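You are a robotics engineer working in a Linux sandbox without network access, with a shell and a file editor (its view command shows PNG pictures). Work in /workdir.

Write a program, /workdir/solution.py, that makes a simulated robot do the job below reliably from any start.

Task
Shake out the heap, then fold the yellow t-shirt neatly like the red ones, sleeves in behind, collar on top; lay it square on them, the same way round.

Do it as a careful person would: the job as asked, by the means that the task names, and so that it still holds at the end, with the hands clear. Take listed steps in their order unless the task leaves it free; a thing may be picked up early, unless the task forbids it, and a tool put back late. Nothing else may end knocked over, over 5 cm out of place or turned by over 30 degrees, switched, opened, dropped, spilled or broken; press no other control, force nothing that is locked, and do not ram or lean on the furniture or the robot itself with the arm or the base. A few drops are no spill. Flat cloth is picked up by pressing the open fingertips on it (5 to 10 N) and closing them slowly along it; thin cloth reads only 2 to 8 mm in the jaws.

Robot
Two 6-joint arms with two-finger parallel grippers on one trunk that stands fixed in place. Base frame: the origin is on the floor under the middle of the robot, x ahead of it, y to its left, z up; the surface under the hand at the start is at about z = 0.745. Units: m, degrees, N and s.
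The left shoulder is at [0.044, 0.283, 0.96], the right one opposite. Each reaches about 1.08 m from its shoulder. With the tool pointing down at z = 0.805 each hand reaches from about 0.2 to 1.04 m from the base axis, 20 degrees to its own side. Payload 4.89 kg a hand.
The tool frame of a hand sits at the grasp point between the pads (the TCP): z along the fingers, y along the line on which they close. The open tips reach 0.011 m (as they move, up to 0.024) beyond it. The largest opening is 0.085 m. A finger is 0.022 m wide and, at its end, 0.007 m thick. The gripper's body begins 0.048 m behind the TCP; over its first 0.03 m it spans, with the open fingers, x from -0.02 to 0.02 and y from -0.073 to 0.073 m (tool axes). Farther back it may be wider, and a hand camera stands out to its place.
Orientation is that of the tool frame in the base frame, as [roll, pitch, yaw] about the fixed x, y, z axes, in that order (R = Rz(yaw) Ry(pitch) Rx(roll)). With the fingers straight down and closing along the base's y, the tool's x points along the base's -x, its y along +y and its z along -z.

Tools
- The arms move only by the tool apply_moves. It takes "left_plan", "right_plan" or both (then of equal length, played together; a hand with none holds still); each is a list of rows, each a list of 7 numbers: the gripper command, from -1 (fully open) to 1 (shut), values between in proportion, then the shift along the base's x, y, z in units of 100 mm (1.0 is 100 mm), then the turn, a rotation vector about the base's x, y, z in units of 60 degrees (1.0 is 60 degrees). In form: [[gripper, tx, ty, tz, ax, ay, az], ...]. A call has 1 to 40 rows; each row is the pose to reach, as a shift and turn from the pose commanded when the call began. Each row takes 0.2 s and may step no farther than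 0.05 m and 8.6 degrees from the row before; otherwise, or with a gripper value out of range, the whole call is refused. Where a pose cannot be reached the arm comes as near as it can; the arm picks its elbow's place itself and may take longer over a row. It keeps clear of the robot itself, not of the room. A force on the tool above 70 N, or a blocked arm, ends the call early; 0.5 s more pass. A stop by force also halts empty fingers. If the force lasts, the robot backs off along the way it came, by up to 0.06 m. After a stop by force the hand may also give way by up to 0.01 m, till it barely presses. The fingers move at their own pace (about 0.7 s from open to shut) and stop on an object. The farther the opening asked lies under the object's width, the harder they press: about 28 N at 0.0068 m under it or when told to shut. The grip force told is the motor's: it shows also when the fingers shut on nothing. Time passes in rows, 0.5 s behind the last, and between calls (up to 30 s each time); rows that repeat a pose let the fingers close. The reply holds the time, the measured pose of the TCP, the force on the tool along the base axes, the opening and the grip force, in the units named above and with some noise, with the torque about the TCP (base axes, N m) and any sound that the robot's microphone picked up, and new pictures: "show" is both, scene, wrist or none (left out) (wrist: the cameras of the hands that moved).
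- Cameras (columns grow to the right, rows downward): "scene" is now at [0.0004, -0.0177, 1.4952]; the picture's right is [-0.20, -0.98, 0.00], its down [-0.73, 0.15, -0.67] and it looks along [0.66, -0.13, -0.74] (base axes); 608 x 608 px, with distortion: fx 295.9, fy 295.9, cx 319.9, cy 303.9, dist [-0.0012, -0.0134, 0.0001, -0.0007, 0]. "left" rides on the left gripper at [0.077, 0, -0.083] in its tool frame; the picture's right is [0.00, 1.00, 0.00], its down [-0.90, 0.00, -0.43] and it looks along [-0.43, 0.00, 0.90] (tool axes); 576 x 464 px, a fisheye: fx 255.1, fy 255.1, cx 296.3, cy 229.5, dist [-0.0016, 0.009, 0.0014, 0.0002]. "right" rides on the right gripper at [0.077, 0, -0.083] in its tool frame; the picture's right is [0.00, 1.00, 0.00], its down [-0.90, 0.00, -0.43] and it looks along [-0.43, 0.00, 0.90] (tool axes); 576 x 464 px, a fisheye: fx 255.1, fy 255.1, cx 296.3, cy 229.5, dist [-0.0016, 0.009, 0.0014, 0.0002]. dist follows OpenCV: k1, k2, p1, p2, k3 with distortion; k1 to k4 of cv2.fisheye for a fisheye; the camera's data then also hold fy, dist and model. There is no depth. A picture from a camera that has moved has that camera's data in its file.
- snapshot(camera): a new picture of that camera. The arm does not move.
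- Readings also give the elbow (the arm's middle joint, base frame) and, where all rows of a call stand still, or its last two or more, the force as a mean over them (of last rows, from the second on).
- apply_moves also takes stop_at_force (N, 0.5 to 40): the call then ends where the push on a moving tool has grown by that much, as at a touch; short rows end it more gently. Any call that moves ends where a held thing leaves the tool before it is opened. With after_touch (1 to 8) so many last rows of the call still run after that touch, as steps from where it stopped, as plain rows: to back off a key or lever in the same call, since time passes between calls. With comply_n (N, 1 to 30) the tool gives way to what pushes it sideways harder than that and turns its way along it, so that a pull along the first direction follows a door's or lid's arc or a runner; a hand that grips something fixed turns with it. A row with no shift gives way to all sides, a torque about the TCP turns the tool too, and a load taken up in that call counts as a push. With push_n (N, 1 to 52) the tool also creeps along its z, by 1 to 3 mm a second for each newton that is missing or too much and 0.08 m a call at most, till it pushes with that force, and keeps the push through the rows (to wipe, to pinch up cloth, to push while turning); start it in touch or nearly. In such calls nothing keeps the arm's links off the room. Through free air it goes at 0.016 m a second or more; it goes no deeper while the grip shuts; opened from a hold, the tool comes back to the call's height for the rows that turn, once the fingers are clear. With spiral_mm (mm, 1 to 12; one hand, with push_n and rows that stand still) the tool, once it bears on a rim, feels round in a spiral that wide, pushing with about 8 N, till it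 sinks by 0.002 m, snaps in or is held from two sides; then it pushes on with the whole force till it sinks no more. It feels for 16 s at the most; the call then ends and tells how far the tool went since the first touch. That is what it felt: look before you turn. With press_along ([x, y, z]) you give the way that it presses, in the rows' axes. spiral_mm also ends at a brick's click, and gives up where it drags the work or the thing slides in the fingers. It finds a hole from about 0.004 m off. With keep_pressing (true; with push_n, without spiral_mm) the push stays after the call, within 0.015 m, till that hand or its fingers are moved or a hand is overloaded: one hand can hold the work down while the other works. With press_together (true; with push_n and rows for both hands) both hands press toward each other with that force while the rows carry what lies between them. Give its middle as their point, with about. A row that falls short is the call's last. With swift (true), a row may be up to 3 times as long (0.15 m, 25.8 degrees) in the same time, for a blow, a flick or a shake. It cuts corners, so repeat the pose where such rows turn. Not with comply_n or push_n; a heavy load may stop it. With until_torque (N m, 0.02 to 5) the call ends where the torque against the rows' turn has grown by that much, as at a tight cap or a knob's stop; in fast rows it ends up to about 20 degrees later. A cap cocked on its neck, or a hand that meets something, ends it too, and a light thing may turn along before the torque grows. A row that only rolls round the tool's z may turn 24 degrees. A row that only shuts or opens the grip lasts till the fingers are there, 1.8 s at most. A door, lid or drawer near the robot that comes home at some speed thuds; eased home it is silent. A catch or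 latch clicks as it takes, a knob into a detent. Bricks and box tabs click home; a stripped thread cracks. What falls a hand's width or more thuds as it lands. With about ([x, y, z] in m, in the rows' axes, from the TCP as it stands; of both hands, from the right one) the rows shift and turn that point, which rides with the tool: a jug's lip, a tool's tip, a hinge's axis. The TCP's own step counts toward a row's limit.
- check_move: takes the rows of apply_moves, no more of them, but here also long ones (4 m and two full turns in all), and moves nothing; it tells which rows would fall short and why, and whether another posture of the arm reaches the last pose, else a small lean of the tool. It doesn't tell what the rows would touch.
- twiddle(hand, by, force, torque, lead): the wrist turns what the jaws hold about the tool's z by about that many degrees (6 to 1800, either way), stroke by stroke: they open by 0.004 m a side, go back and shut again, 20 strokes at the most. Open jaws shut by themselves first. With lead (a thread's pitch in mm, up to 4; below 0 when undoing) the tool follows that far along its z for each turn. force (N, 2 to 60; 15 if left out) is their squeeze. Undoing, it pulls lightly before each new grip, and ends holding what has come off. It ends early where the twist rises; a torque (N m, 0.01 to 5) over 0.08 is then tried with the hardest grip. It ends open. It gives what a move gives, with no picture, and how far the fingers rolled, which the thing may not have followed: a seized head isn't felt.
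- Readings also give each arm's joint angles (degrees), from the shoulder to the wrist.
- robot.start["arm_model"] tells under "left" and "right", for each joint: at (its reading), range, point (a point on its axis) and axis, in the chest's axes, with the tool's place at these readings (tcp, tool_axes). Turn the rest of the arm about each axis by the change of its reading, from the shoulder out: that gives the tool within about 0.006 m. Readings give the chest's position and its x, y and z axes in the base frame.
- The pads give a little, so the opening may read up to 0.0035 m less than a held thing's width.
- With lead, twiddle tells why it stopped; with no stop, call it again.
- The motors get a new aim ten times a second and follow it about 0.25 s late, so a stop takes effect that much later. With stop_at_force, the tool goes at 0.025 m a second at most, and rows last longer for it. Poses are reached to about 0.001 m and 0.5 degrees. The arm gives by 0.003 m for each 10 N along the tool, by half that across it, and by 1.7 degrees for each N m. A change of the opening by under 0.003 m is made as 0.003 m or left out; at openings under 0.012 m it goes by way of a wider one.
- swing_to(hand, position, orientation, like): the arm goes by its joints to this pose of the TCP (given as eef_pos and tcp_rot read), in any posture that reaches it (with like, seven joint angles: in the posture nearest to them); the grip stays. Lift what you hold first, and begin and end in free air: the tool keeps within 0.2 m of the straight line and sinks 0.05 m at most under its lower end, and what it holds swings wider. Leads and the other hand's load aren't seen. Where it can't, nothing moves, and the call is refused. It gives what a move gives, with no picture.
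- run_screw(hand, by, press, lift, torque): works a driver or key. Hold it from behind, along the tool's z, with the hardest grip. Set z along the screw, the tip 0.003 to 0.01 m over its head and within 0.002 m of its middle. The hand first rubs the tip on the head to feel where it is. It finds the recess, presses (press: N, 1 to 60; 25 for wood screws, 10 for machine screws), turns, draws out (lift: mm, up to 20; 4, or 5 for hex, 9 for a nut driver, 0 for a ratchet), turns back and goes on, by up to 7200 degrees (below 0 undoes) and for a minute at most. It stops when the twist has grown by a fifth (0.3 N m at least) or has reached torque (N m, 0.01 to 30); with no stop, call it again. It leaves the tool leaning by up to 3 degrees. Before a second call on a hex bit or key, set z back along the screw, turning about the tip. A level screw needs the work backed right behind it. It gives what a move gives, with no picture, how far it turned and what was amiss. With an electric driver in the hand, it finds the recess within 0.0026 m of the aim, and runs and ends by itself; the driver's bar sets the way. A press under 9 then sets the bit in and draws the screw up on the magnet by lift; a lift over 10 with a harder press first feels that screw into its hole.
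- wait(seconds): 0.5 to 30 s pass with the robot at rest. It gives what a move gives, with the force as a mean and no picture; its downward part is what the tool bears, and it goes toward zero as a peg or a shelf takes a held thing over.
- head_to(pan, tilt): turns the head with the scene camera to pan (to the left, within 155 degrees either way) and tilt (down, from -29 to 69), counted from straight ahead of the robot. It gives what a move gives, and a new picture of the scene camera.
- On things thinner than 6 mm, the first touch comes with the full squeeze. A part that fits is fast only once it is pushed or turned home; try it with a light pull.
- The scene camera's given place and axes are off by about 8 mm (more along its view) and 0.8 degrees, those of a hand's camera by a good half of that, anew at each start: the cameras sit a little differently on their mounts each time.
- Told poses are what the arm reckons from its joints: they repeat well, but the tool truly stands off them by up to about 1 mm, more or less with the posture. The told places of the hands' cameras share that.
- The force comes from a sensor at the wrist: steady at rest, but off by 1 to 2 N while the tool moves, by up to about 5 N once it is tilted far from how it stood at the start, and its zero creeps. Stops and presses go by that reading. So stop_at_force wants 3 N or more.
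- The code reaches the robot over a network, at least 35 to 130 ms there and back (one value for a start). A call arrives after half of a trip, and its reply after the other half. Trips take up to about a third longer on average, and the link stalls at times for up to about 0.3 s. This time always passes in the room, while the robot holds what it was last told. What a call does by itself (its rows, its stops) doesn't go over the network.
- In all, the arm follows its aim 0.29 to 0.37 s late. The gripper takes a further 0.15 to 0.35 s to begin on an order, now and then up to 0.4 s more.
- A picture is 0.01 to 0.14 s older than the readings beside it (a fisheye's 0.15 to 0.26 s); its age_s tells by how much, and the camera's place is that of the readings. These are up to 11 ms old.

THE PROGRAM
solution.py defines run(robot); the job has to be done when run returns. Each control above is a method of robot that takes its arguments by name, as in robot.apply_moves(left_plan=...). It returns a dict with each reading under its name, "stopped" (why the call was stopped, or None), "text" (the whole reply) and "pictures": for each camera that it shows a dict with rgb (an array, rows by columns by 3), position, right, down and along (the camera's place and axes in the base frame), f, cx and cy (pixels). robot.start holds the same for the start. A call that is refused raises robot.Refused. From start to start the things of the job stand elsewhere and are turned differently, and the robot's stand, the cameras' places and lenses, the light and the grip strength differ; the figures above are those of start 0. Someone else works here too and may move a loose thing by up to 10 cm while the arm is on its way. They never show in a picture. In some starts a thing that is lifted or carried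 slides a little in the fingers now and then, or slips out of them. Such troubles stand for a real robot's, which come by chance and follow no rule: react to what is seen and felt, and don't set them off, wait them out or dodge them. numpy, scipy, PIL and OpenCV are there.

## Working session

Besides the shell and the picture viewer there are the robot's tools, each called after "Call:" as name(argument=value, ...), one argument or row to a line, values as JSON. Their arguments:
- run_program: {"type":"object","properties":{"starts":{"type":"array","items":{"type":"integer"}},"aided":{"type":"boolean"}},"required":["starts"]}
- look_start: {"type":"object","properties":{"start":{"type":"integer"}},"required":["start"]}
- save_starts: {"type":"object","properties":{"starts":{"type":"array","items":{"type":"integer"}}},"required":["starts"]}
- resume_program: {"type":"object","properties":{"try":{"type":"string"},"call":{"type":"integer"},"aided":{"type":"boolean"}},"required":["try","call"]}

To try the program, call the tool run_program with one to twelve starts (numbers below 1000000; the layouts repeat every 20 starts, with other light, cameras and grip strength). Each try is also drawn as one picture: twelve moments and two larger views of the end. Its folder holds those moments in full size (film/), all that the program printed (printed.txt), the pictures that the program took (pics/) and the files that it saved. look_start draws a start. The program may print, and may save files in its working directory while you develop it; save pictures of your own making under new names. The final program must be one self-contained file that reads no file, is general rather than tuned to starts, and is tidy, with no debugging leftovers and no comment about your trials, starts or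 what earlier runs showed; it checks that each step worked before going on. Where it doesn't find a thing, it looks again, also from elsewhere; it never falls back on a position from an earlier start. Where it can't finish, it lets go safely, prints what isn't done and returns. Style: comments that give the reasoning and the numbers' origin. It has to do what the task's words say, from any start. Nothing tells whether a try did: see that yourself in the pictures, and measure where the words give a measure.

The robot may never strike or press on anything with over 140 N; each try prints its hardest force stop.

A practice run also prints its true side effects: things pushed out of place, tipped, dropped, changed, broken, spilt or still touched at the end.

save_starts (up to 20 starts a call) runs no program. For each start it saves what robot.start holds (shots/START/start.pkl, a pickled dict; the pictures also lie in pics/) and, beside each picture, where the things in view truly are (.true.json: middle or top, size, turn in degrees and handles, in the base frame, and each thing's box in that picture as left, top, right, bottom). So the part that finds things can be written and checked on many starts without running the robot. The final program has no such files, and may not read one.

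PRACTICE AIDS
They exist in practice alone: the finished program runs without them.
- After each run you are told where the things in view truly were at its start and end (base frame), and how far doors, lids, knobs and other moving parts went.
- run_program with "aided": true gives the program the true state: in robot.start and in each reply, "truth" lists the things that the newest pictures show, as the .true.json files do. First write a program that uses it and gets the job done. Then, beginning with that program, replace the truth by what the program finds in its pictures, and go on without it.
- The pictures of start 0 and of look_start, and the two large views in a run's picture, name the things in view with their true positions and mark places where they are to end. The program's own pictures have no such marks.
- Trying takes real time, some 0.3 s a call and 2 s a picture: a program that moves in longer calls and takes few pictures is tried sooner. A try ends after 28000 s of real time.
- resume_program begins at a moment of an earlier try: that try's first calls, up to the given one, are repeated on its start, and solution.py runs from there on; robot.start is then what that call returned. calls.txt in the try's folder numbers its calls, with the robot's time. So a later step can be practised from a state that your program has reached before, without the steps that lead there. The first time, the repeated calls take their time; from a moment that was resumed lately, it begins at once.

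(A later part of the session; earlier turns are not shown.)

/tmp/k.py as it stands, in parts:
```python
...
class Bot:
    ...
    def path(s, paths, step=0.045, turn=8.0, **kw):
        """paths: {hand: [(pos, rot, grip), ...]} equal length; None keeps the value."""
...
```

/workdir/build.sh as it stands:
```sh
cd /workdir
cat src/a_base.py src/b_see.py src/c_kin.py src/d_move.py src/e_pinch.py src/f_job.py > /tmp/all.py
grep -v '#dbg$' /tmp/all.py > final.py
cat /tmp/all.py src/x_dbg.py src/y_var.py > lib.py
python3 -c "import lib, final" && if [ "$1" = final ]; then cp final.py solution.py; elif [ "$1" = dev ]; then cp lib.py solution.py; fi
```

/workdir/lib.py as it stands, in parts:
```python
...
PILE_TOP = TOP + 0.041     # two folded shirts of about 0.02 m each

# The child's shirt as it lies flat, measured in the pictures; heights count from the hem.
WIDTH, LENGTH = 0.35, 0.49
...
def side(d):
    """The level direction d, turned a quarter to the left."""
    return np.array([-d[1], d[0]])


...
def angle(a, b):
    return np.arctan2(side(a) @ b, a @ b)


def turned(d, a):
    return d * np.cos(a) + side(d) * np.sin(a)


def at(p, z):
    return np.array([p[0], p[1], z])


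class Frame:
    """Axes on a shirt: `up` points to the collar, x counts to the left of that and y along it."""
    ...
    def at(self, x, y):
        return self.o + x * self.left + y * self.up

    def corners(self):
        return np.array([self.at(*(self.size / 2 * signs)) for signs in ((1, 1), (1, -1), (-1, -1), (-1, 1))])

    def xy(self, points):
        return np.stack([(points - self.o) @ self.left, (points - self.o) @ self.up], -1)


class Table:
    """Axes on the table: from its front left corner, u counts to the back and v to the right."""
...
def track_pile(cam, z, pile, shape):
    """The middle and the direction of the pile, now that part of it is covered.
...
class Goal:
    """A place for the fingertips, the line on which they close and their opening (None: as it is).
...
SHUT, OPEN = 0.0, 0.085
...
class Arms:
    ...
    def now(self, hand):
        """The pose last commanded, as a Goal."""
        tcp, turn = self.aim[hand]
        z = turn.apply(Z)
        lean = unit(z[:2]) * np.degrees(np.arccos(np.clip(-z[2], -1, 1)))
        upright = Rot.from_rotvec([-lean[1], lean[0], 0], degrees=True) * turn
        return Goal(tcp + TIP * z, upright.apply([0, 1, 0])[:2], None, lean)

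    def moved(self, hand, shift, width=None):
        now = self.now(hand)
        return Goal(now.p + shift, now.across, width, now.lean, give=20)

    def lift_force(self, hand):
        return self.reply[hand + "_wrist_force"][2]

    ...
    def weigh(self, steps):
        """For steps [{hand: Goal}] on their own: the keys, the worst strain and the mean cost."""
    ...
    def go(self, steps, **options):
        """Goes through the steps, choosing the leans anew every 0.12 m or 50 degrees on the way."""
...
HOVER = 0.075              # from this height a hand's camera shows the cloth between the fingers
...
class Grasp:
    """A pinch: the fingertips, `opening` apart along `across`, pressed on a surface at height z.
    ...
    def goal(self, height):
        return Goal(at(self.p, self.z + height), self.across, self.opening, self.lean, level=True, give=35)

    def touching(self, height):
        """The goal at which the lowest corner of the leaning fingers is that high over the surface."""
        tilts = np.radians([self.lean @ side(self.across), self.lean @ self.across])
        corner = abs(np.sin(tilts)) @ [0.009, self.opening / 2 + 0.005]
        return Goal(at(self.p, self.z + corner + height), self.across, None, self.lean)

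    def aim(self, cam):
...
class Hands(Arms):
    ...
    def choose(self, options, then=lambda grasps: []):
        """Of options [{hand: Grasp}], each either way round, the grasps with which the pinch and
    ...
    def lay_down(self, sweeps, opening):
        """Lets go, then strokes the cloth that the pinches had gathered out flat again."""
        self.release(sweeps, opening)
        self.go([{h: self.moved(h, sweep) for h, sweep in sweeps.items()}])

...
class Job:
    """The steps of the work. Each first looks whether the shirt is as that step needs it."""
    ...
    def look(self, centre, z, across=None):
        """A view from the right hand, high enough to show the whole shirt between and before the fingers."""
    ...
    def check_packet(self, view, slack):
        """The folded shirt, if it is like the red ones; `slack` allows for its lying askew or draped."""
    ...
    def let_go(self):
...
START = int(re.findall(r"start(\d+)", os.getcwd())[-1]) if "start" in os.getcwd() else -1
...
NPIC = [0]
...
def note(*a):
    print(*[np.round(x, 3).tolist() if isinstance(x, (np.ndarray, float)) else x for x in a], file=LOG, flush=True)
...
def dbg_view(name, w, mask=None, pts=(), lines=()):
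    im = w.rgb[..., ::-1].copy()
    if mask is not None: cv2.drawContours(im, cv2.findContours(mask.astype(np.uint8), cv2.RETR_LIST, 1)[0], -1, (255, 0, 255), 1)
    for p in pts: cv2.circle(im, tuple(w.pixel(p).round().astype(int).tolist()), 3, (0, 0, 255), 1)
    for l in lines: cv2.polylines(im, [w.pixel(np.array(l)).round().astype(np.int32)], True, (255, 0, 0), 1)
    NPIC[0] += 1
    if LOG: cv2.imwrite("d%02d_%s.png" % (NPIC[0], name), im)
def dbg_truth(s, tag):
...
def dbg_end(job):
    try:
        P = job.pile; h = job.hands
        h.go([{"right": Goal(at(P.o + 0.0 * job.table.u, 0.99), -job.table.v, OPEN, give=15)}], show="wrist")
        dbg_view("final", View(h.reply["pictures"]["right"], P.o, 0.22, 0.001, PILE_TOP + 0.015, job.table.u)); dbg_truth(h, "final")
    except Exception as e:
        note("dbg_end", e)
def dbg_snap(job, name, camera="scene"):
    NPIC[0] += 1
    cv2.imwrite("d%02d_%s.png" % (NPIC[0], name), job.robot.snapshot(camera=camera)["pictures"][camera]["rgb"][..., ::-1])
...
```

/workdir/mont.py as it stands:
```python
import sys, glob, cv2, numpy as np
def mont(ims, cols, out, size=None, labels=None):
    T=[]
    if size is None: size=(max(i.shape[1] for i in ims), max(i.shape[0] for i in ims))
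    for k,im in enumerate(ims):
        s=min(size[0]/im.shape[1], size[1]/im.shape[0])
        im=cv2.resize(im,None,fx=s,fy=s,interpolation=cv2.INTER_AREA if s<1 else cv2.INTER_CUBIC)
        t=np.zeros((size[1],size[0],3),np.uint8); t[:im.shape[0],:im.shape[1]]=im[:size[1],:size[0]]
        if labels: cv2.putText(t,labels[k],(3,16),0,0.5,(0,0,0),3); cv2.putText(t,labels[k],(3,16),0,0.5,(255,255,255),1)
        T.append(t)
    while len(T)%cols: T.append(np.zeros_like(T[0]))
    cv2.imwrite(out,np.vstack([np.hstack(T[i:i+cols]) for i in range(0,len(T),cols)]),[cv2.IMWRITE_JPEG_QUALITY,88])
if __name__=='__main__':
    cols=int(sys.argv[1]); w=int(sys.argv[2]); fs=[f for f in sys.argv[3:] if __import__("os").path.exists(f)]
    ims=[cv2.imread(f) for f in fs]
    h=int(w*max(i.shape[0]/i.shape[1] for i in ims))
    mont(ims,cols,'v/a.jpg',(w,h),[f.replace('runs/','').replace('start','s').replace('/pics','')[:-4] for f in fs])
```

View /workdir/v/a.jpg

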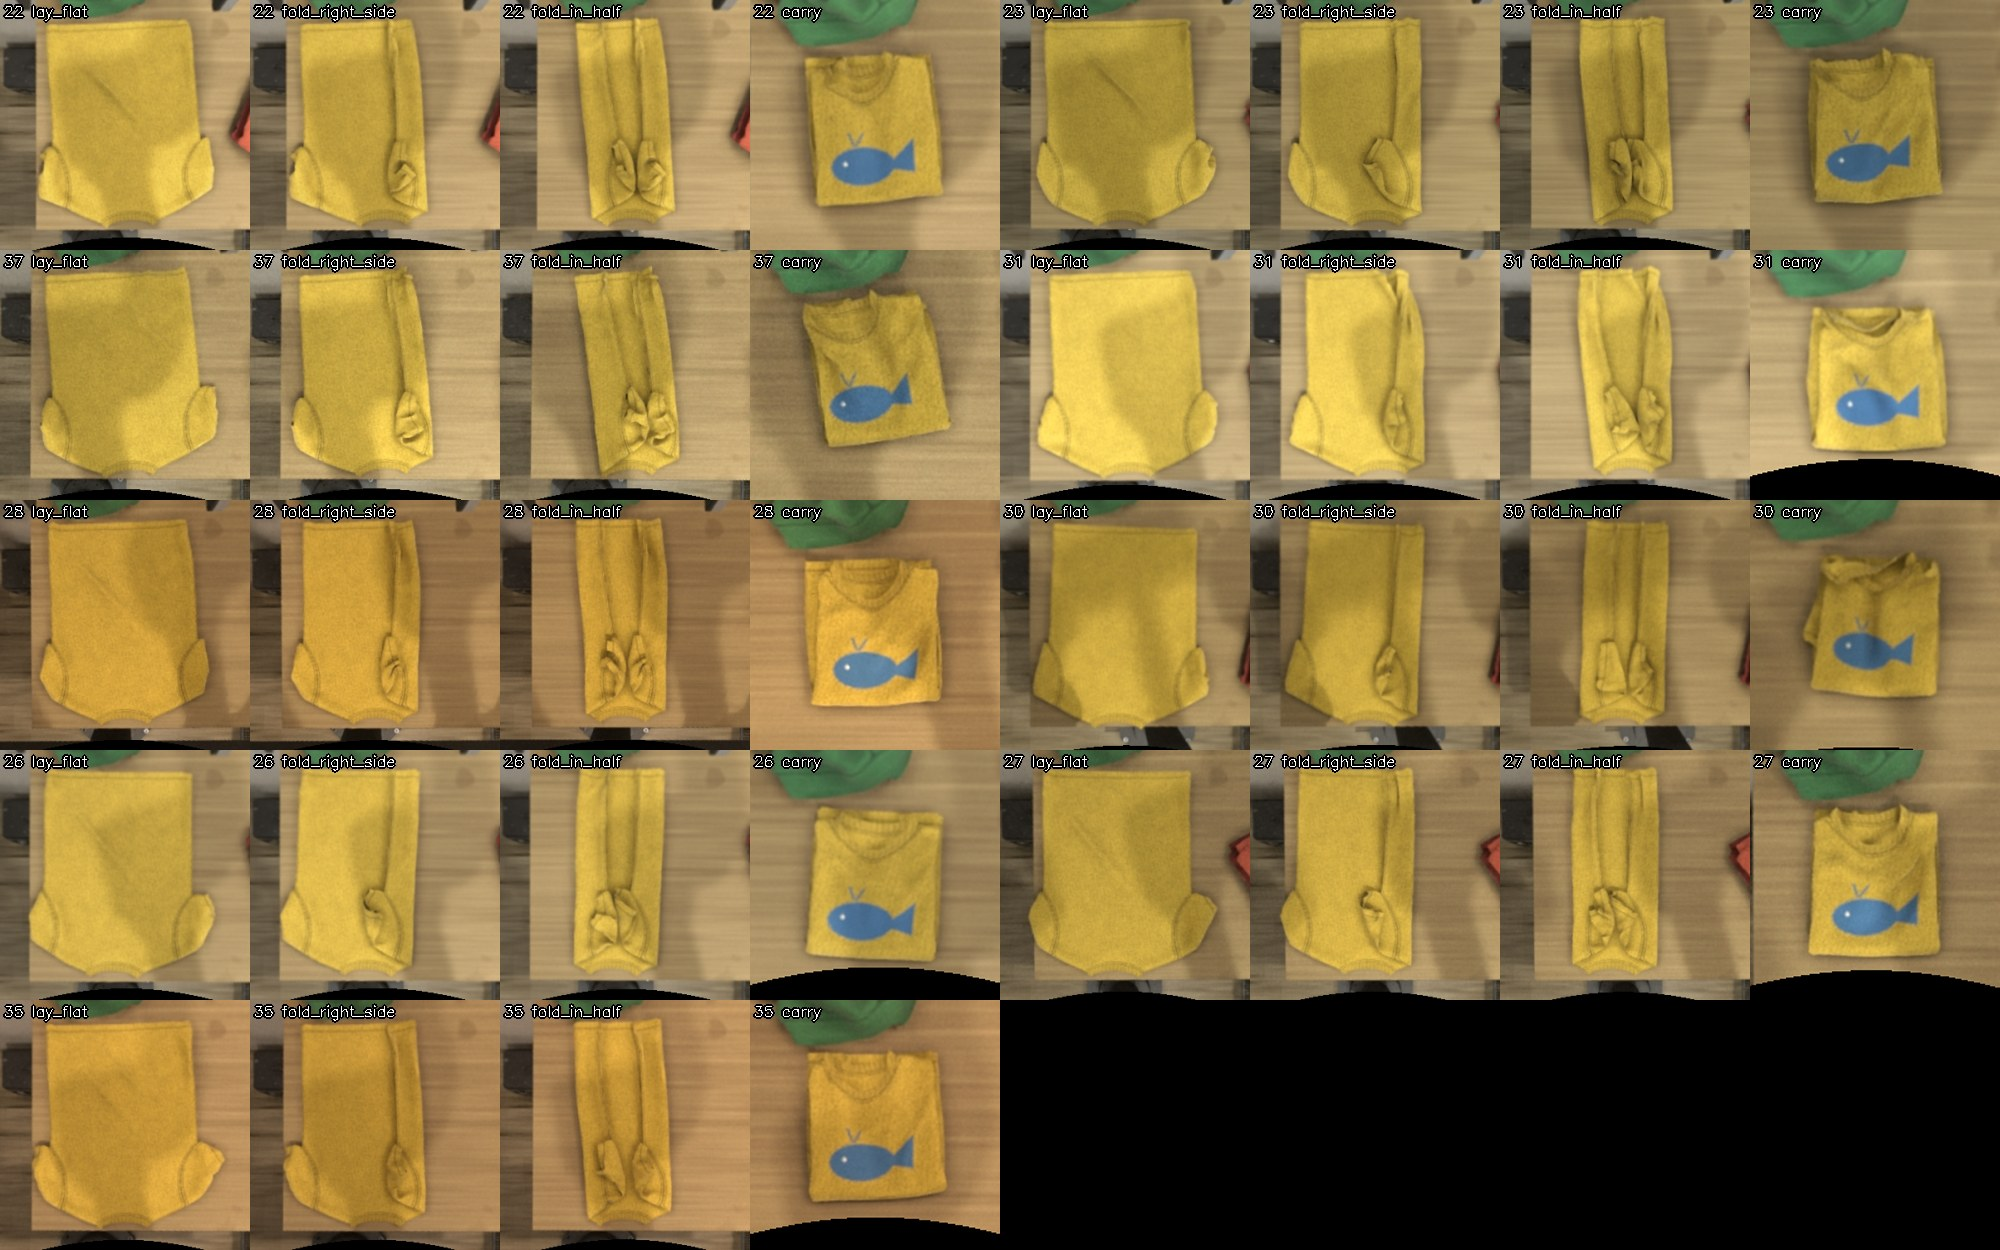

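```bash
cd /workdir; tail -32 runs/017_start37/calls.txt | cut -c1-140; grep -E "^table|^pile|STEP" runs/017_start37/log.txt | cut -c1-160; sed -n '/STEP carry/,$p' runs/017_start37/log.txt | grep -v TRUTH | cut -c1-220
```

```text
57 158.4 s apply_moves
58 160.3 s apply_moves
59 166.0 s apply_moves
60 170.2 s apply_moves
61 172.0 s apply_moves
62 173.3 s apply_moves
63 174.4 s apply_moves
64 179.3 s apply_moves
65 182.7 s apply_moves
66 196.2 s apply_moves
67 197.3 s apply_moves
68 199.6 s apply_moves
69 200.5 s apply_moves
70 203.8 s apply_moves
71 209.1 s apply_moves
72 209.1 s snapshot
73 213.0 s apply_moves
74 214.3 s apply_moves
75 215.3 s apply_moves
76 219.5 s apply_moves
77 221.9 s apply_moves
78 222.8 s apply_moves
79 224.8 s apply_moves
80 225.7 s apply_moves
81 226.6 s apply_moves
82 227.5 s apply_moves
83 229.7 s apply_moves
84 233.2 s apply_moves
85 234.6 s apply_moves
86 235.5 s apply_moves
87 237.9 s apply_moves
88 239.8 s apply_moves
STEP survey 0.0
table [0.397, 0.016] -0.5
pile [0.634, -0.629] [0.999, -0.045] [0.208, 0.232] [0.009, -0.06]
pile [0.643, -0.632] [0.999, -0.047] [0.208, 0.231] [0.008, -0.06]
table [0.394, 0.018] 0.5 bias [-0.001, -0.004] pile [0.638, -0.63]
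STEP shake_out 13.6
STEP lay_flat 73.9
STEP fold_right_side 101.9
STEP fold_left_side 128.5
STEP fold_in_half 152.2
STEP carry 174.4
pile [0.636, -0.631] [0.999, -0.052] [0.207, 0.23] [0.008, -0.058]
STEP square_up 215.3
STEP carry 174.4
   mv64 t=179.3 r=911 20 ('l', [0.5426, 0.1393, 1.0936], [0, 0], [0.7, -0.5, 0.3], 0.0853) ('r', [0.8025, -0.2082, 1.1439], [6, 6], [-1.2, 0.0, -0.2], 0.0848)  
packet [0.787, -0.209] 12.281 [0.202, 0.233] out 0.008 fill 0.987 print [0.023, -0.053]
   mv65 t=182.7 r=915 12 ('l', [0.5433, 0.1388, 1.0933], [0, 0], [0.3, -0.2, 0.6], 0.0853) ('r', [0.6683, -0.6303, 1.1439], [0, 0], [-0.1, -0.6, -0.5], 0.0848)   RED [0.639, -0.628]
pile [0.636, -0.631] [0.999, -0.052] [0.207, 0.23] [0.008, -0.058]
  landing [0.131, -0.033]
  choice 0.783 0.42 ['left', 'right'] {'lspan': (0.4, 5)}
   mv66 t=196.2 r=932 16 ('l', [0.6771, -0.1448, 0.8452], [0, 0], [0.5, -0.1, 0.8], 0.0405) ('r', [0.7034, -0.3064, 0.8455], [0, 0], [-0.6, -0.7, -0.1], 0.0405)   RED [0.639, -0.628]
  aim [0.003, 0.001]
  aim [0.005, -0.001]
   mv67 t=197.3 r=936 2 ('l', [0.6805, -0.1433, 0.8009], [0, 0], [0.2, -0.6, 0.9], 0.0405) ('r', [0.7086, -0.3074, 0.8006], [0, 0], [-0.6, 0.1, 0.4], 0.0405)   RED [0.639, -0.628]
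   mv68 t=199.6 r=953 2 ('l', [0.6802, -0.1434, 0.7761], [0, 0], [-0.3, -0.4, 3.8], 0.0405) ('r', [0.7087, -0.308, 0.7751], [1, 0], [-0.5, -0.7, 1.9], 0.0405) stopped in row 2 (left hand): the force on the tool changed b
   mv69 t=200.5 r=961 1 ('l', [0.6804, -0.1433, 0.7753], [0, 0], [-0.3, -0.1, 5.6], 0.0405) ('r', [0.7089, -0.3078, 0.7743], [1, 0], [-1.0, -0.7, 4.4], 0.0405)   RED [0.639, -0.628]
   mv70 t=203.8 r=1000 1 ('l', [0.6804, -0.1434, 0.7774], [0, 0], [1.2, -0.5, 8.9], 0.0073) ('r', [0.7087, -0.3077, 0.7758], [1, 0], [-0.7, 0.7, 7.7], 0.0084)   RED [0.639, -0.628]
   mv71 t=209.1 r=1052 21 ('l', [0.7243, -0.4081, 1.017], [42, -42], [-1.8, -2.8, -4.1], 0.0065) ('r', [0.7306, -0.5889, 1.0289], [0, 0], [-0.4, 0.5, -0.6], 0.0081)   RED [0.639, -0.628]
   mv72 t=213.0 r=1092 15 ('l', [0.5221, -0.4056, 0.8212], [11, -11], [0.0, -1.5, -0.5], 0.0065) ('r', [0.5162, -0.58, 0.8226], [6, 6], [0.2, -0.5, 1.6], 0.0081)   RED [0.639, -0.628]
   mv73 t=214.3 r=1103 1 ('l', [0.5226, -0.4057, 0.8215], [11, -11], [-0.5, -0.8, -0.2], 0.0257) ('r', [0.5164, -0.5797, 0.8224], [6, 6], [-0.8, -0.7, 0.0], 0.0251)   RED [0.639, -0.628]
   mv74 t=215.3 r=1111 1 ('l', [0.4924, -0.4042, 0.8328], [11, -11], [-0.8, -0.9, 0.3], 0.0257) ('r', [0.4855, -0.5782, 0.834], [6, 6], [-0.8, -0.2, -0.2], 0.0251)   RED [0.639, -0.628]
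STEP square_up 215.3
   mv75 t=219.5 r=1119 17 ('l', [0.5426, 0.1398, 1.0917], [0, 0], [-0.1, -0.3, 0.4], 0.0853) ('r', [0.6651, -0.6299, 1.142], [0, 0], [-0.5, -0.3, -1.2], 0.0848)   RED [0.639, -0.628]
tracked [0.636, -0.629] [0.999, -0.052]
packet [0.608, -0.506] 3.185 [0.179, 0.222] out 0.004 fill 0.976 print [0.021, -0.059]
  off 0.142 [0.121, -0.034]
  choice 0.0 0.0 ['right'] {}
   mv76 t=221.9 r=1121 6 ('r', [0.6275, -0.5808, 0.8821], [0, 12], [-0.3, -0.2, -0.5], 0.05)   RED [0.639, -0.628]
  aim [0.0, -0.003]
   mv77 t=222.8 r=1122 1 ('r', [0.6277, -0.5839, 0.8425], [0, 12], [-0.8, -0.5, -0.4], 0.05)   RED [0.639, -0.628]
   mv78 t=224.8 r=1133 2 ('r', [0.6275, -0.584, 0.8128], [0, 12], [-0.1, -0.7, 0.4], 0.05)   RED [0.639, -0.628]
   mv79 t=225.7 r=1142 1 ('r', [0.6277, -0.5842, 0.8117], [0, 12], [-0.6, -0.8, 2.3], 0.05)   RED [0.639, -0.628]
   mv80 t=226.6 r=1150 1 ('r', [0.6276, -0.5843, 0.8105], [0, 12], [-0.1, -0.9, 2.4], 0.05)   RED [0.639, -0.628]
   mv81 t=227.5 r=1157 1 ('r', [0.6276, -0.5844, 0.81], [0, 12], [-0.5, -0.4, 3.7], 0.05)   RED [0.639, -0.628]
   mv82 t=229.7 r=1188 1 ('r', [0.6287, -0.5825, 0.8159], [0, 12], [-0.5, 3.4, 17.7], 0.0073)   RED [0.639, -0.628]
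  tow [-0.123, 0.027] -3.185 0.027 0.02 0.063 [0.023, -0.131]
   mv83 t=233.2 r=1223 14 ('r', [0.6512, -0.7143, 0.8258], [0, 12], [-0.5, 0.2, -0.3], 0.0065)   RED [0.639, -0.629]
   mv84 t=234.6 r=1233 1 ('r', [0.6512, -0.7143, 0.8256], [0, 12], [-0.4, -0.1, -0.2], 0.0305)   RED [0.639, -0.629]
   mv85 t=235.5 r=1240 1 ('r', [0.649, -0.7496, 0.8336], [0, 12], [-0.4, -0.3, -0.5], 0.0305)   RED [0.639, -0.629]
   mv86 t=237.9 r=1251 8 ('l', [0.5428, 0.1398, 1.0917], [0, 0], [-0.2, -0.4, 0.5], 0.0853) ('r', [0.6657, -0.628, 1.1421], [0, 0], [-0.6, -0.9, -0.6], 0.0853)   RED [0.639, -0.629]
tracked [0.632, -0.627] [0.999, -0.052]
packet [0.633, -0.626] 5.025 [0.228, 0.233] out 0.004 fill 0.932 print [0.024, -0.064]
  off 0.021 [0.001, 0.001]
packet [0.633, -0.626] 5.025 [0.228, 0.233] out 0.004 fill 0.932 print [0.024, -0.064]
   mv87 t=239.8 r=1253 4 ('r', [0.6315, -0.6264, 1.0122], [0, 0], [-0.8, -0.2, -0.1], 0.0853)   RED [0.639, -0.629]
```

```bash
cd /workdir; python3 mont.py 4 400 runs/017_start37/d3[0-3]*.png runs/017_start31/d3[0-3]*.png runs/017_start35/d3[0-3]*.png; ls runs/017_start37/pics | tail -8
```

```text
102_right.json
102_right.png
114_left.json
114_left.png
114_right.json
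114_right.png
115_right.json
115_right.png
```

View /workdir/v/a.jpg

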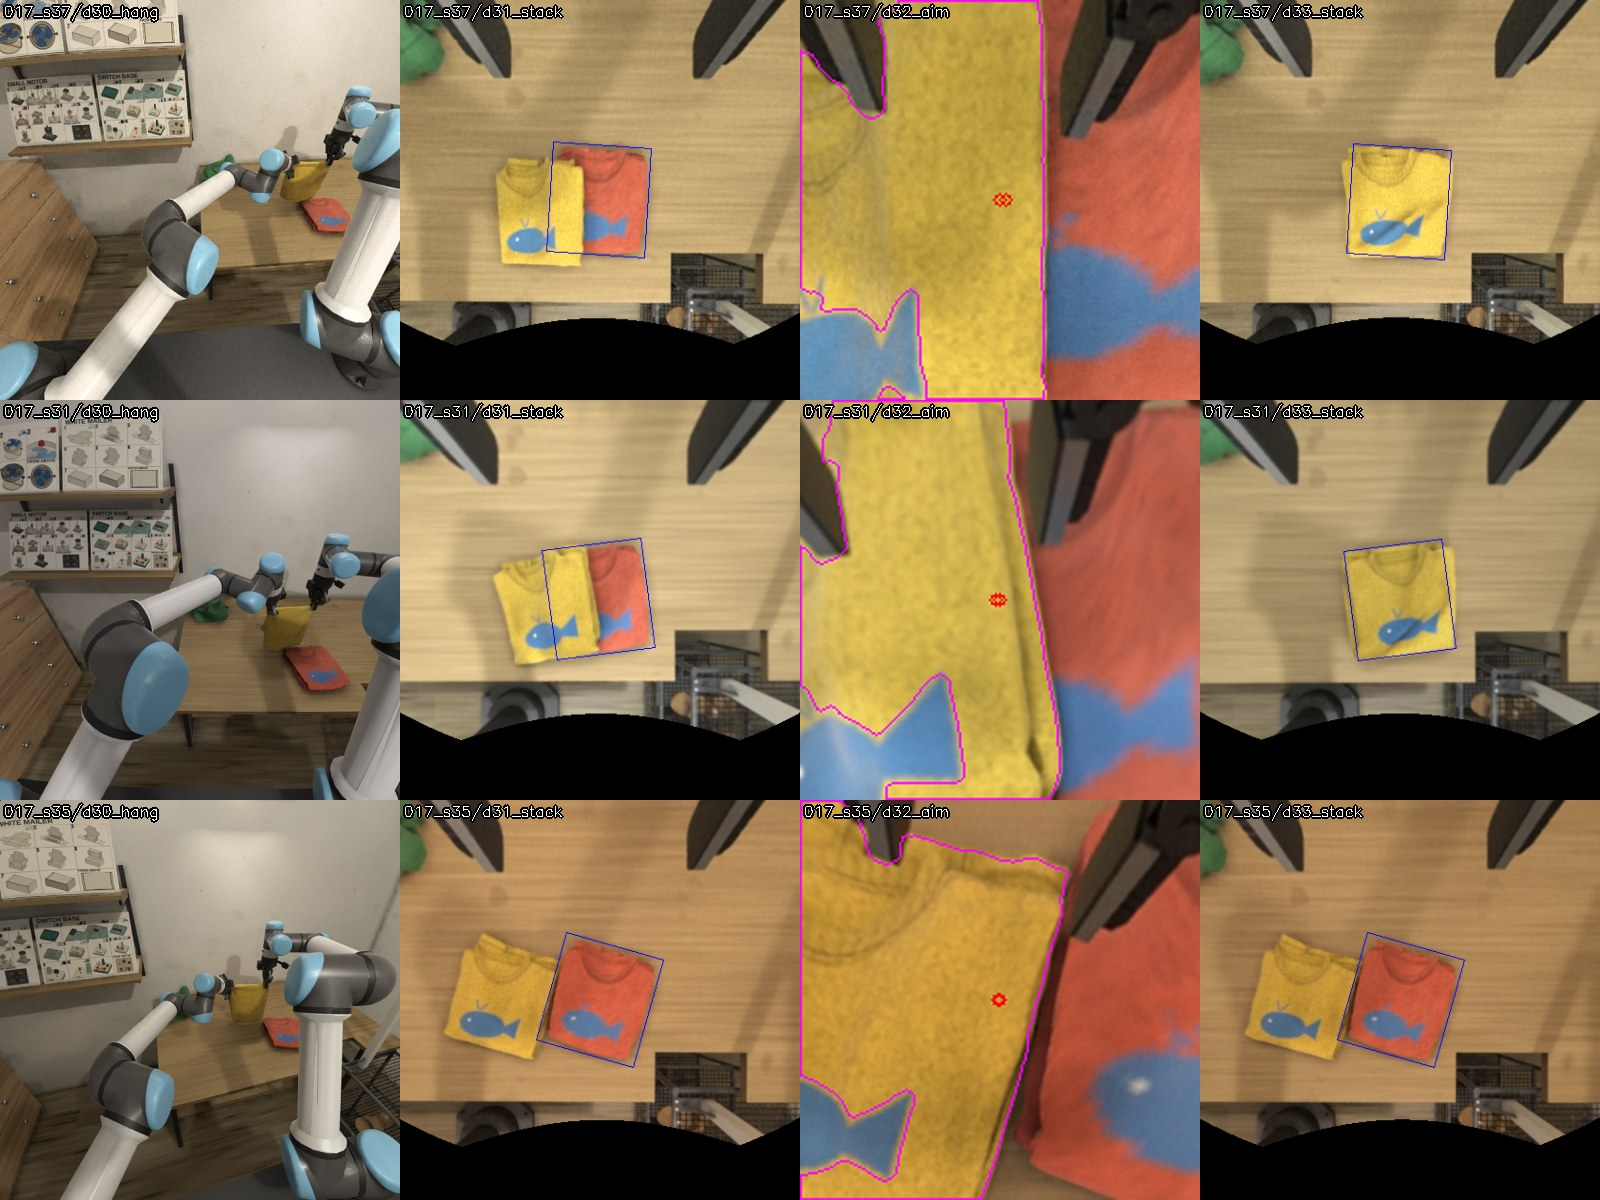

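```bash
cd /workdir; cat > src/z_exp.py <<'E'
import pickle
RUN = int(re.findall(r"runs/(\d+)", os.getcwd())[-1]) if "runs/" in os.getcwd() else -1
STATES = {37: dict(table=([0.394, 0.018], 0.5), bias=[-0.001, -0.004], pile=([0.636, -0.631], [0.999, -0.052])),
          }
def restore(job):
    s = STATES[START]
    job.table = job.hands.table = Table(s["table"][0], np.radians(s["table"][1])); job.bias = np.array(s["bias"])
    job.pile = Frame(*s["pile"], np.array([0.208, 0.231])); job.pile.print_at = np.array([0.009, -0.059])
    g = (70 - np.arange(141)) * 0.002
    job.pile_shape = (abs(g[None]) < 0.104) & (abs(g[:, None]) < 0.1155)
    job.place = job.pile.o; job.step = "exp"
P = dict(opening=0.05, outer=0.006, lean=12, still=0.0, lift=0.063, sweep=0.035, slide=0.0, press=6.0, extra=0.0, rel=0.03, low=0.018)
def xtow(self, packet):
    hands, pile = self.hands, self.pile
    opening = P["opening"]; c = np.cos(np.radians(P["lean"]))
    inset = opening / 2 * c - P["outer"]
    way = packet.xy(pile.o); far, out = abs(way[0]), packet.left * np.sign(way[0])
    turn, arm = angle(packet.up, pile.up), packet.size[0] / 2 - inset
    drift = np.clip((pile.o - packet.o) @ side(out), -0.25 * far, 0.25 * far)
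    aside = np.clip((drift * arm - 0.0088 * turn) / far, -0.03, 0.03) * P.get("aside", 1) + P.get("y", 0) * (packet.up @ side(out))
    hitch = packet.o + arm * out + aside * side(out)
    z = P.get("z", PILE_TOP) - 0.001
    g = hands.choose([{"right": Grasp(hitch, out, opening, [(out, inset)], z=z, lean=-P["lean"] * out)}])[0]["right"]
    (key,), strain, _ = hands.weigh([{"right": g.goal(0)}]); k = key["right"]
    hands.go([{"right": Goal(k.p + HOVER * Z, k.across, k.width, k.lean, give=20)}], show="wrist")
    free = hands.lift_force("right"); g.lean = k.lean; g.aim(hands.reply["pictures"]["right"])
    edge = g.p + inset * out
    hands.run([{"right": g.touching(0.03)}])
    hands.run([{"right": g.touching(z)} for z in (0.008, 0)], stop_at_force=P["press"] + 2)
    for _ in range(6):
        lacking = P["press"] - (hands.lift_force("right") - free)
        if abs(lacking) < 2: break
        hands.shift({"right": -Z * np.clip(0.0005 * lacking, -0.005, 0.003)})
    p0 = hands.now("right")
    if P["slide"]:
        hands.go([{"right": hands.moved("right", at(-P["slide"] * out, 0))}], step=0.008, show="wrist")
        dbg_raw(hands, "slid")
        p0 = hands.now("right")
    if P["still"]:
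        n = 5; d = -P["still"] * (opening - 0.008) / 2 * (c * at(out, 0) - np.sin(np.radians(P["lean"])) * Z * P.get("follow", 0))
        hands.run([{"right": Goal(p0.p + d * max(0, i - 1) / n, p0.across, max(0, opening - (opening - 0.008) * i / n) if i < n else SHUT, p0.lean)} for i in range(1, n + 2)])
    hands.shift({"right": 0 * Z}, SHUT, show="wrist"); dbg_raw(hands, "shut")
    hands.holding.add("right")
    start = hands.now("right").p[:2]
    shift = (pile.o - packet.o) @ out + (pile.size[0] - packet.size[0]) / 2 + P["extra"]
    end = start + shift * out + drift * side(out) + turned(hitch - packet.o, turn) - (hitch - packet.o)
    lift = P["lift"]
    note("  tow", way, np.degrees(turn), drift, aside, lift, end - start)
    def towed(t, height):
        return {"right": Goal(at(start + t * (end - start), PILE_TOP + height), turned(g.across, t * turn), None, g.lean, give=20)}
    hands.go([towed(0, P["low"]), towed(0.2, lift), towed(0.6, lift)], step=0.015)
    dbg_snap(self, "mid")
    hands.go([towed(0.75, lift), towed(1, P["low"])], step=0.015)
    hands.lay_down({"right": at(P["sweep"] * turned(out, turn), 0.008)}, P["rel"])
def dbg_raw(hands, name, h="right"):
    NPIC[0] += 1; cv2.imwrite("d%02d_%s.png" % (NPIC[0], name), hands.reply["pictures"][h]["rgb"][..., ::-1])
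def measure(self):
    view = self.look(self.pile.o, PILE_TOP + 0.015)
    self.pile.o, self.pile.up = track_pile(view.cam, PILE_TOP - 0.006, self.pile, self.pile_shape)
    dbg_view("stack", view, None, lines=[self.pile.corners()])
    packet = self.check_packet(view, 0.03); note("  off", self.pile.xy(packet.o))
    return packet
def experiment(job):
    xtow(job, measure(job))
    measure(job)
EXPS = {}
exec(open("/workdir/src/exps.py").read()) if os.path.exists("/workdir/src/exps.py") and False else None
_run = run
def run(robot):
    if robot.start["clock"] < 1: return _run(robot)
    job = Job(robot); restore(job); P.update(EXPS.get(RUN, {})); note("EXP", RUN, EXPS.get(RUN))
    try:
        experiment(job)
    except Setback as e:
        note("SETBACK", repr(e)); job.let_go()
    dbg_end(job)
E
sed -i '/^exec(open/d' src/z_exp.py
cat > src/y_var.py <<'E'
MOST_SETBACKS = 3
MAX_CLOCK = 380
E
cat > src/zz.py <<'E'
EXPS = {18: dict(still=1.0), 19: dict(opening=0.035, rel=0.022), 20: dict(lift=0.022), 21: dict(lean=40, opening=0.05, outer=0.015, slide=0.025, press=3, low=0.03)}
E
sed -i 's#src/y_var.py > lib.py#src/y_var.py src/z_exp.py src/zz.py > lib.py#' build.sh; sh build.sh dev; ls runs | tail -3; sed -n 74,77p runs/017_start37/calls.txt; head -3 runs/017_start37/calls.txt
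```

```text
017_start35
017_start36
017_start37
74 214.3 s apply_moves
75 215.3 s apply_moves
76 219.5 s apply_moves
77 221.9 s apply_moves
1 4.6 s apply_moves
2 10.3 s apply_moves
3 13.6 s apply_moves
```

Call:
resume_program(
  try="017_start37",
  call=76,
  aided=true,
)

```text
start 37: the program ran to its end; ended at 243 s after 16 calls; force stops 0; side effects: none; picture: runs/018_start37/film.png
truly, at the start (base frame, m): yellow t-shirt middle [0.747, -0.134, 0.777], its own corners (two of the hem, then the upper outer ends) [[0.738, -0.074, 0.746], [0.774, -0.133, 0.746], [0.717, -0.237, 0.748], [0.706, -0.155, 0.746]], the middle of its top edge [0.712, -0.142, 0.804], 18% lying open; switch base leaflet middle [1.029, 0.262, 1.213], turned -90.0 degrees
truly, at the end (base frame, m): yellow t-shirt middle [0.627, -0.618, 0.799], its own corners (two of the hem, then the upper outer ends) [[0.752, -0.59, 0.802], [0.707, -0.669, 0.81], [0.672, -0.701, 0.799], [0.64, -0.588, 0.794]], the middle of its top edge [0.728, -0.591, 0.803], 28% lying open; folded red t-shirt middle [0.639, -0.628, 0.776], turned -92.0 degrees; folded red t-shirt middle [0.648, -0.627, 0.755], turned -94.0 degrees
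truly, parts that move: white mailer left wall top turns from 90 (shut) to 0 (open) degrees: 0 at the start, 0 to 0 on the way, 0 at the end; white mailer left inner wall turns from 90 (shut) to 0 (open) degrees: 0 at the start, 0 to 0 on the way, 0 at the end
```

```bash
cd /workdir; ls runs/018_start37; cut -c1-200 runs/018_start37/log.txt; python3 mont.py 4 400 runs/018_start37/d*.png runs/017_start37/d34_final.png
```

```text
calls.txt
d01_stack.png
d02_aim.png
d03_shut.png
d04_mid.png
d05_stack.png
d06_final.png
film
film.png
log.txt
pics
printed.txt
solution.py
EXP 18 {'still': 1.0}
   mv1 t=220.6 r=969 1 ('l', [0.5428, 0.1392, 1.0935], [0, 0], [-0.3, -0.4, 0.8], 0.0853) ('r', [0.666, -0.6313, 1.1431], [0, 0], [-0.8, -0.6, -0.1], 0.0848)   RED [0.639, -0.628]
packet [0.608, -0.507] 2.645 [0.18, 0.221] out 0.005 fill 0.969 print [0.02, -0.061]
  off [0.123, -0.034]
  choice 0.0 0.0 ['right'] {}
   mv2 t=222.9 r=973 6 ('r', [0.6276, -0.5837, 0.883], [0, 12], [-0.8, -1.1, -0.7], 0.05)   RED [0.639, -0.628]
  aim [-0.0, -0.002]
   mv3 t=223.8 r=974 1 ('r', [0.6276, -0.5854, 0.8442], [0, 12], [-0.4, -0.7, -0.2], 0.05)   RED [0.639, -0.628]
   mv4 t=225.7 r=984 2 ('r', [0.6275, -0.5853, 0.8146], [0, 12], [-0.9, -0.8, 0.9], 0.05)   RED [0.639, -0.628]
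   mv5 t=226.6 r=993 1 ('r', [0.6276, -0.5854, 0.8124], [0, 12], [-0.6, -0.6, 1.0], 0.05)   RED [0.639, -0.628]
   mv6 t=227.6 r=1007 1 ('r', [0.6278, -0.5858, 0.811], [0, 12], [-0.9, -0.3, 2.9], 0.05)   RED [0.639, -0.628]
   mv7 t=228.5 r=1015 1 ('r', [0.6278, -0.5857, 0.8102], [0, 12], [-1.3, -0.2, 3.8], 0.05)   RED [0.639, -0.628]
   mv8 t=230.8 r=1038 6 ('r', [0.6288, -0.568, 0.8163], [0, 12], [-1.7, -5.8, 17.9], 0.0076)   RED [0.639, -0.628]
   mv9 t=231.7 r=1048 1 ('r', [0.6289, -0.568, 0.8163], [0, 12], [-1.6, -6.0, 17.7], 0.0076)   RED [0.639, -0.628]
  tow [-0.124, 0.029] -2.645 0.029 0.02 0.063 [0.024, -0.139]
   mv10 t=234.4 r=1068 10 ('r', [0.6425, -0.6488, 0.872], [0, 12], [-0.6, 0.3, -0.5], 0.0067)   RED [0.639, -0.628]
   mv11 t=236.4 r=1084 6 ('r', [0.6518, -0.7041, 0.8274], [0, 12], [-0.3, 0.4, -0.1], 0.0067)   RED [0.639, -0.628]
   mv12 t=237.7 r=1093 1 ('r', [0.6518, -0.7044, 0.8271], [0, 12], [-0.2, -0.4, -0.5], 0.0297)   RED [0.639, -0.628]
   mv13 t=238.8 r=1099 1 ('r', [0.6499, -0.7394, 0.8351], [0, 12], [-0.7, -0.7, -0.6], 0.0297)   RED [0.639, -0.628]
   mv14 t=241.2 r=1109 8 ('l', [0.5429, 0.1391, 1.0934], [0, 0], [0.2, -0.7, 0.7], 0.0853) ('r', [0.6658, -0.6313, 1.1435], [0, 0], [-0.6, -0.8, -0.5], 0.0853)   RED [0.639, -0.628]
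packet [0.635, -0.622] 6.077 [0.225, 0.233] out 0.004 fill 0.926 print [0.028, -0.065]
  off [-0.002, -0.002]
   mv15 t=243.1 r=1111 4 ('r', [0.6367, -0.622, 1.014], [0, 0], [-0.3, -0.4, 0.0], 0.0853)   RED [0.639, -0.628]
TRUTH final open 0.28 top 0.825 [[0.752, -0.59, 0.802], [0.707, -0.669, 0.81], [0.672, -0.701, 0.799], [0.64, -0.588, 0.794]] [0.728, -0.591, 0.803] box [[0.519, -0.523, 0.801], [0.529, -0.709, 0.792]
```

View /workdir/v/a.jpg

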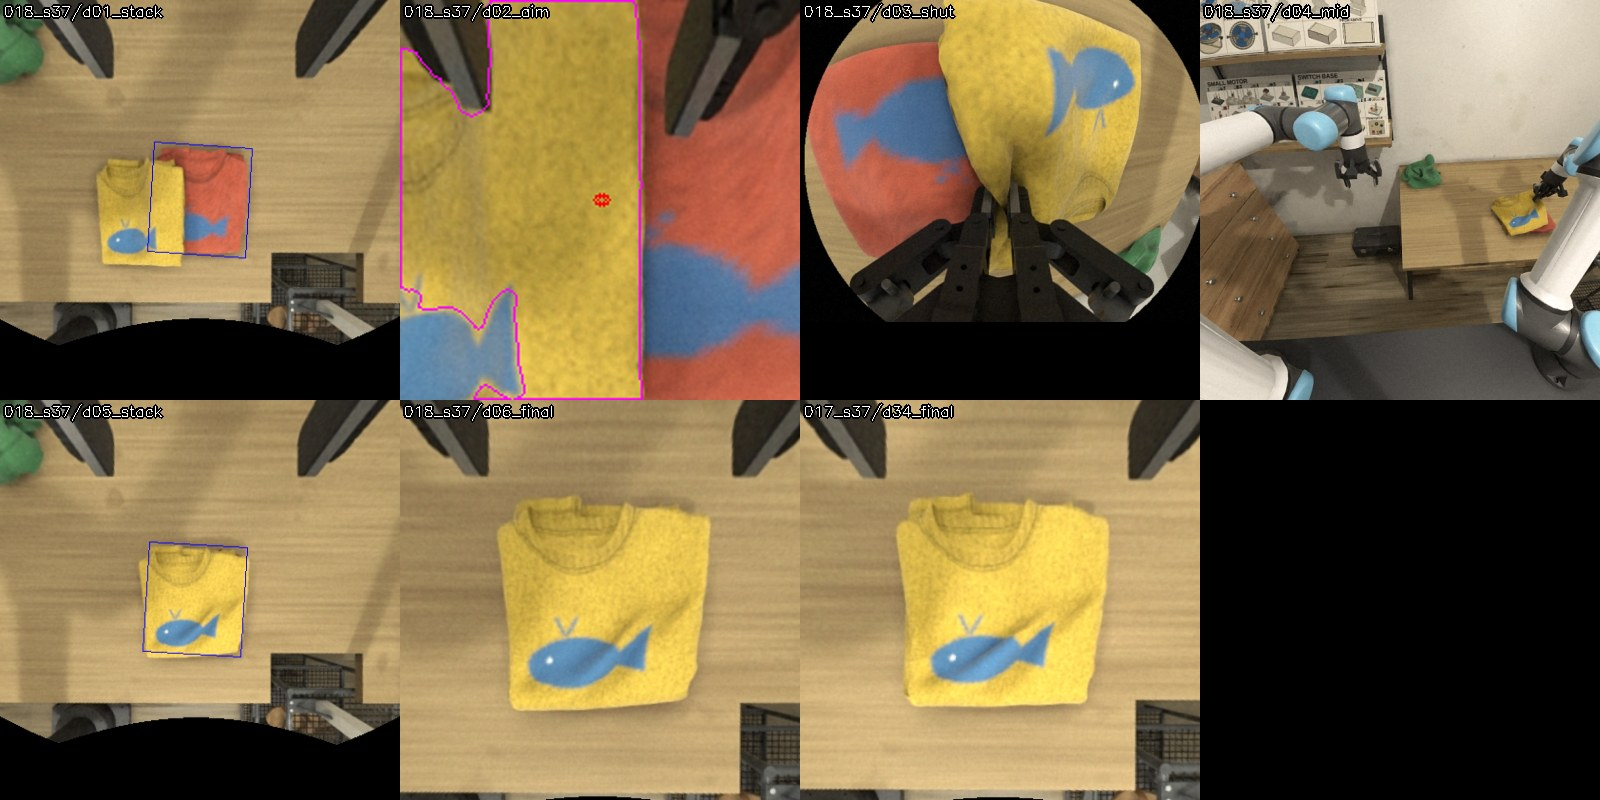

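Call:
resume_program(
  try="017_start37",
  call=76,
  aided=true,
)

```text
start 37: the program ran to its end; ended at 241 s after 14 calls; force stops 0; side effects: none; picture: runs/019_start37/film.png
truly, at the start (base frame, m): yellow t-shirt middle [0.747, -0.134, 0.777], its own corners (two of the hem, then the upper outer ends) [[0.738, -0.074, 0.746], [0.774, -0.133, 0.746], [0.717, -0.237, 0.748], [0.706, -0.155, 0.746]], the middle of its top edge [0.712, -0.142, 0.804], 18% lying open; switch base leaflet middle [1.029, 0.262, 1.213], turned -90.0 degrees
truly, at the end (base frame, m): yellow t-shirt middle [0.628, -0.564, 0.789], its own corners (two of the hem, then the upper outer ends) [[0.731, -0.493, 0.761], [0.696, -0.625, 0.802], [0.652, -0.636, 0.791], [0.617, -0.495, 0.753]], the middle of its top edge [0.72, -0.6, 0.791], 29% lying open; folded red t-shirt middle [0.639, -0.628, 0.776], turned -92.0 degrees; folded red t-shirt middle [0.648, -0.627, 0.755], turned -94.0 degrees
```

Call:
resume_program(
  try="017_start37",
  call=76,
  aided=true,
)

```text
start 37: the program ran to its end; ended at 245 s after 15 calls; force stops 0; side effects: none; picture: runs/020_start37/film.png
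truly, at the start (base frame, m): yellow t-shirt middle [0.747, -0.134, 0.777], its own corners (two of the hem, then the upper outer ends) [[0.738, -0.074, 0.746], [0.774, -0.133, 0.746], [0.717, -0.237, 0.748], [0.706, -0.155, 0.746]], the middle of its top edge [0.712, -0.142, 0.804], 18% lying open; switch base leaflet middle [1.029, 0.262, 1.213], turned -90.0 degrees
truly, at the end (base frame, m): yellow t-shirt middle [0.625, -0.634, 0.798], its own corners (two of the hem, then the upper outer ends) [[0.752, -0.606, 0.802], [0.709, -0.689, 0.807], [0.669, -0.715, 0.797], [0.642, -0.599, 0.795]], the middle of its top edge [0.727, -0.613, 0.801], 28% lying open; folded red t-shirt middle [0.64, -0.634, 0.776], turned -91.0 degrees; folded red t-shirt middle [0.648, -0.628, 0.755], turned -94.0 degrees
```

Call:
resume_program(
  try="017_start37",
  call=76,
  aided=true,
)

```text
start 37: the program ran to its end; ended at 243 s after 15 calls; force stops 0; side effects: none; picture: runs/021_start37/film.png
truly, at the start (base frame, m): yellow t-shirt middle [0.747, -0.134, 0.777], its own corners (two of the hem, then the upper outer ends) [[0.738, -0.074, 0.746], [0.774, -0.133, 0.746], [0.717, -0.237, 0.748], [0.706, -0.155, 0.746]], the middle of its top edge [0.712, -0.142, 0.804], 18% lying open; switch base leaflet middle [1.029, 0.262, 1.213], turned -90.0 degrees
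truly, at the end (base frame, m): yellow t-shirt middle [0.628, -0.624, 0.799], its own corners (two of the hem, then the upper outer ends) [[0.757, -0.602, 0.8], [0.708, -0.683, 0.808], [0.669, -0.711, 0.801], [0.646, -0.593, 0.794]], the middle of its top edge [0.731, -0.605, 0.797], 28% lying open; folded red t-shirt middle [0.639, -0.624, 0.776], turned -91.0 degrees; folded red t-shirt middle [0.648, -0.623, 0.755], turned -94.0 degrees
```

```bash
cd /workdir; for r in 019 020 021; do grep -E "EXP|packet|off|SETB" runs/${r}_start37/log.txt; grep TRUTH runs/${r}_start37/log.txt | cut -c1-40;  tail -3 runs/${r}_start37/log.txt | grep -o "RED.*"; done; python3 mont.py 4 400 runs/0{19,20,21}_start37/d*_{shut,final}.png runs/021*/d*slid.png runs/021*/d*mid.png
```

```text
EXP 19 {'opening': 0.035, 'rel': 0.022}
packet [0.608, -0.507] 4.113 [0.18, 0.22] out 0.003 fill 0.971 print [0.02, -0.061]
  off [0.122, -0.035]
packet [0.632, -0.589] 94.948 [0.184, 0.3] out 0.012 fill 0.821 print [0.012, -0.028]
SETBACK Spoilt('the shirt is not folded neatly')
TRUTH final open 0.29 top 0.826 [[0.731,
RED [0.639, -0.628]
RED [0.639, -0.628]
EXP 20 {'lift': 0.022}
packet [0.608, -0.507] 4.113 [0.18, 0.22] out 0.003 fill 0.971 print [0.02, -0.061]
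  off [0.122, -0.035]
packet [0.631, -0.638] 4.963 [0.226, 0.23] out 0.004 fill 0.945 print [0.023, -0.063]
  off [-0.007, -0.0]
TRUTH final open 0.28 top 0.821 [[0.752,
RED [0.64, -0.634]
EXP 21 {'lean': 40, 'opening': 0.05, 'outer': 0.015, 'slide': 0.025, 'press': 3, 'low': 0.03}
packet [0.608, -0.507] 4.113 [0.18, 0.22] out 0.003 fill 0.971 print [0.02, -0.061]
  off [0.122, -0.035]
packet [0.636, -0.628] 2.691 [0.226, 0.235] out 0.004 fill 0.939 print [0.023, -0.065]
  off [-0.001, 0.001]
TRUTH final open 0.28 top 0.825 [[0.757,
RED [0.639, -0.624]
```

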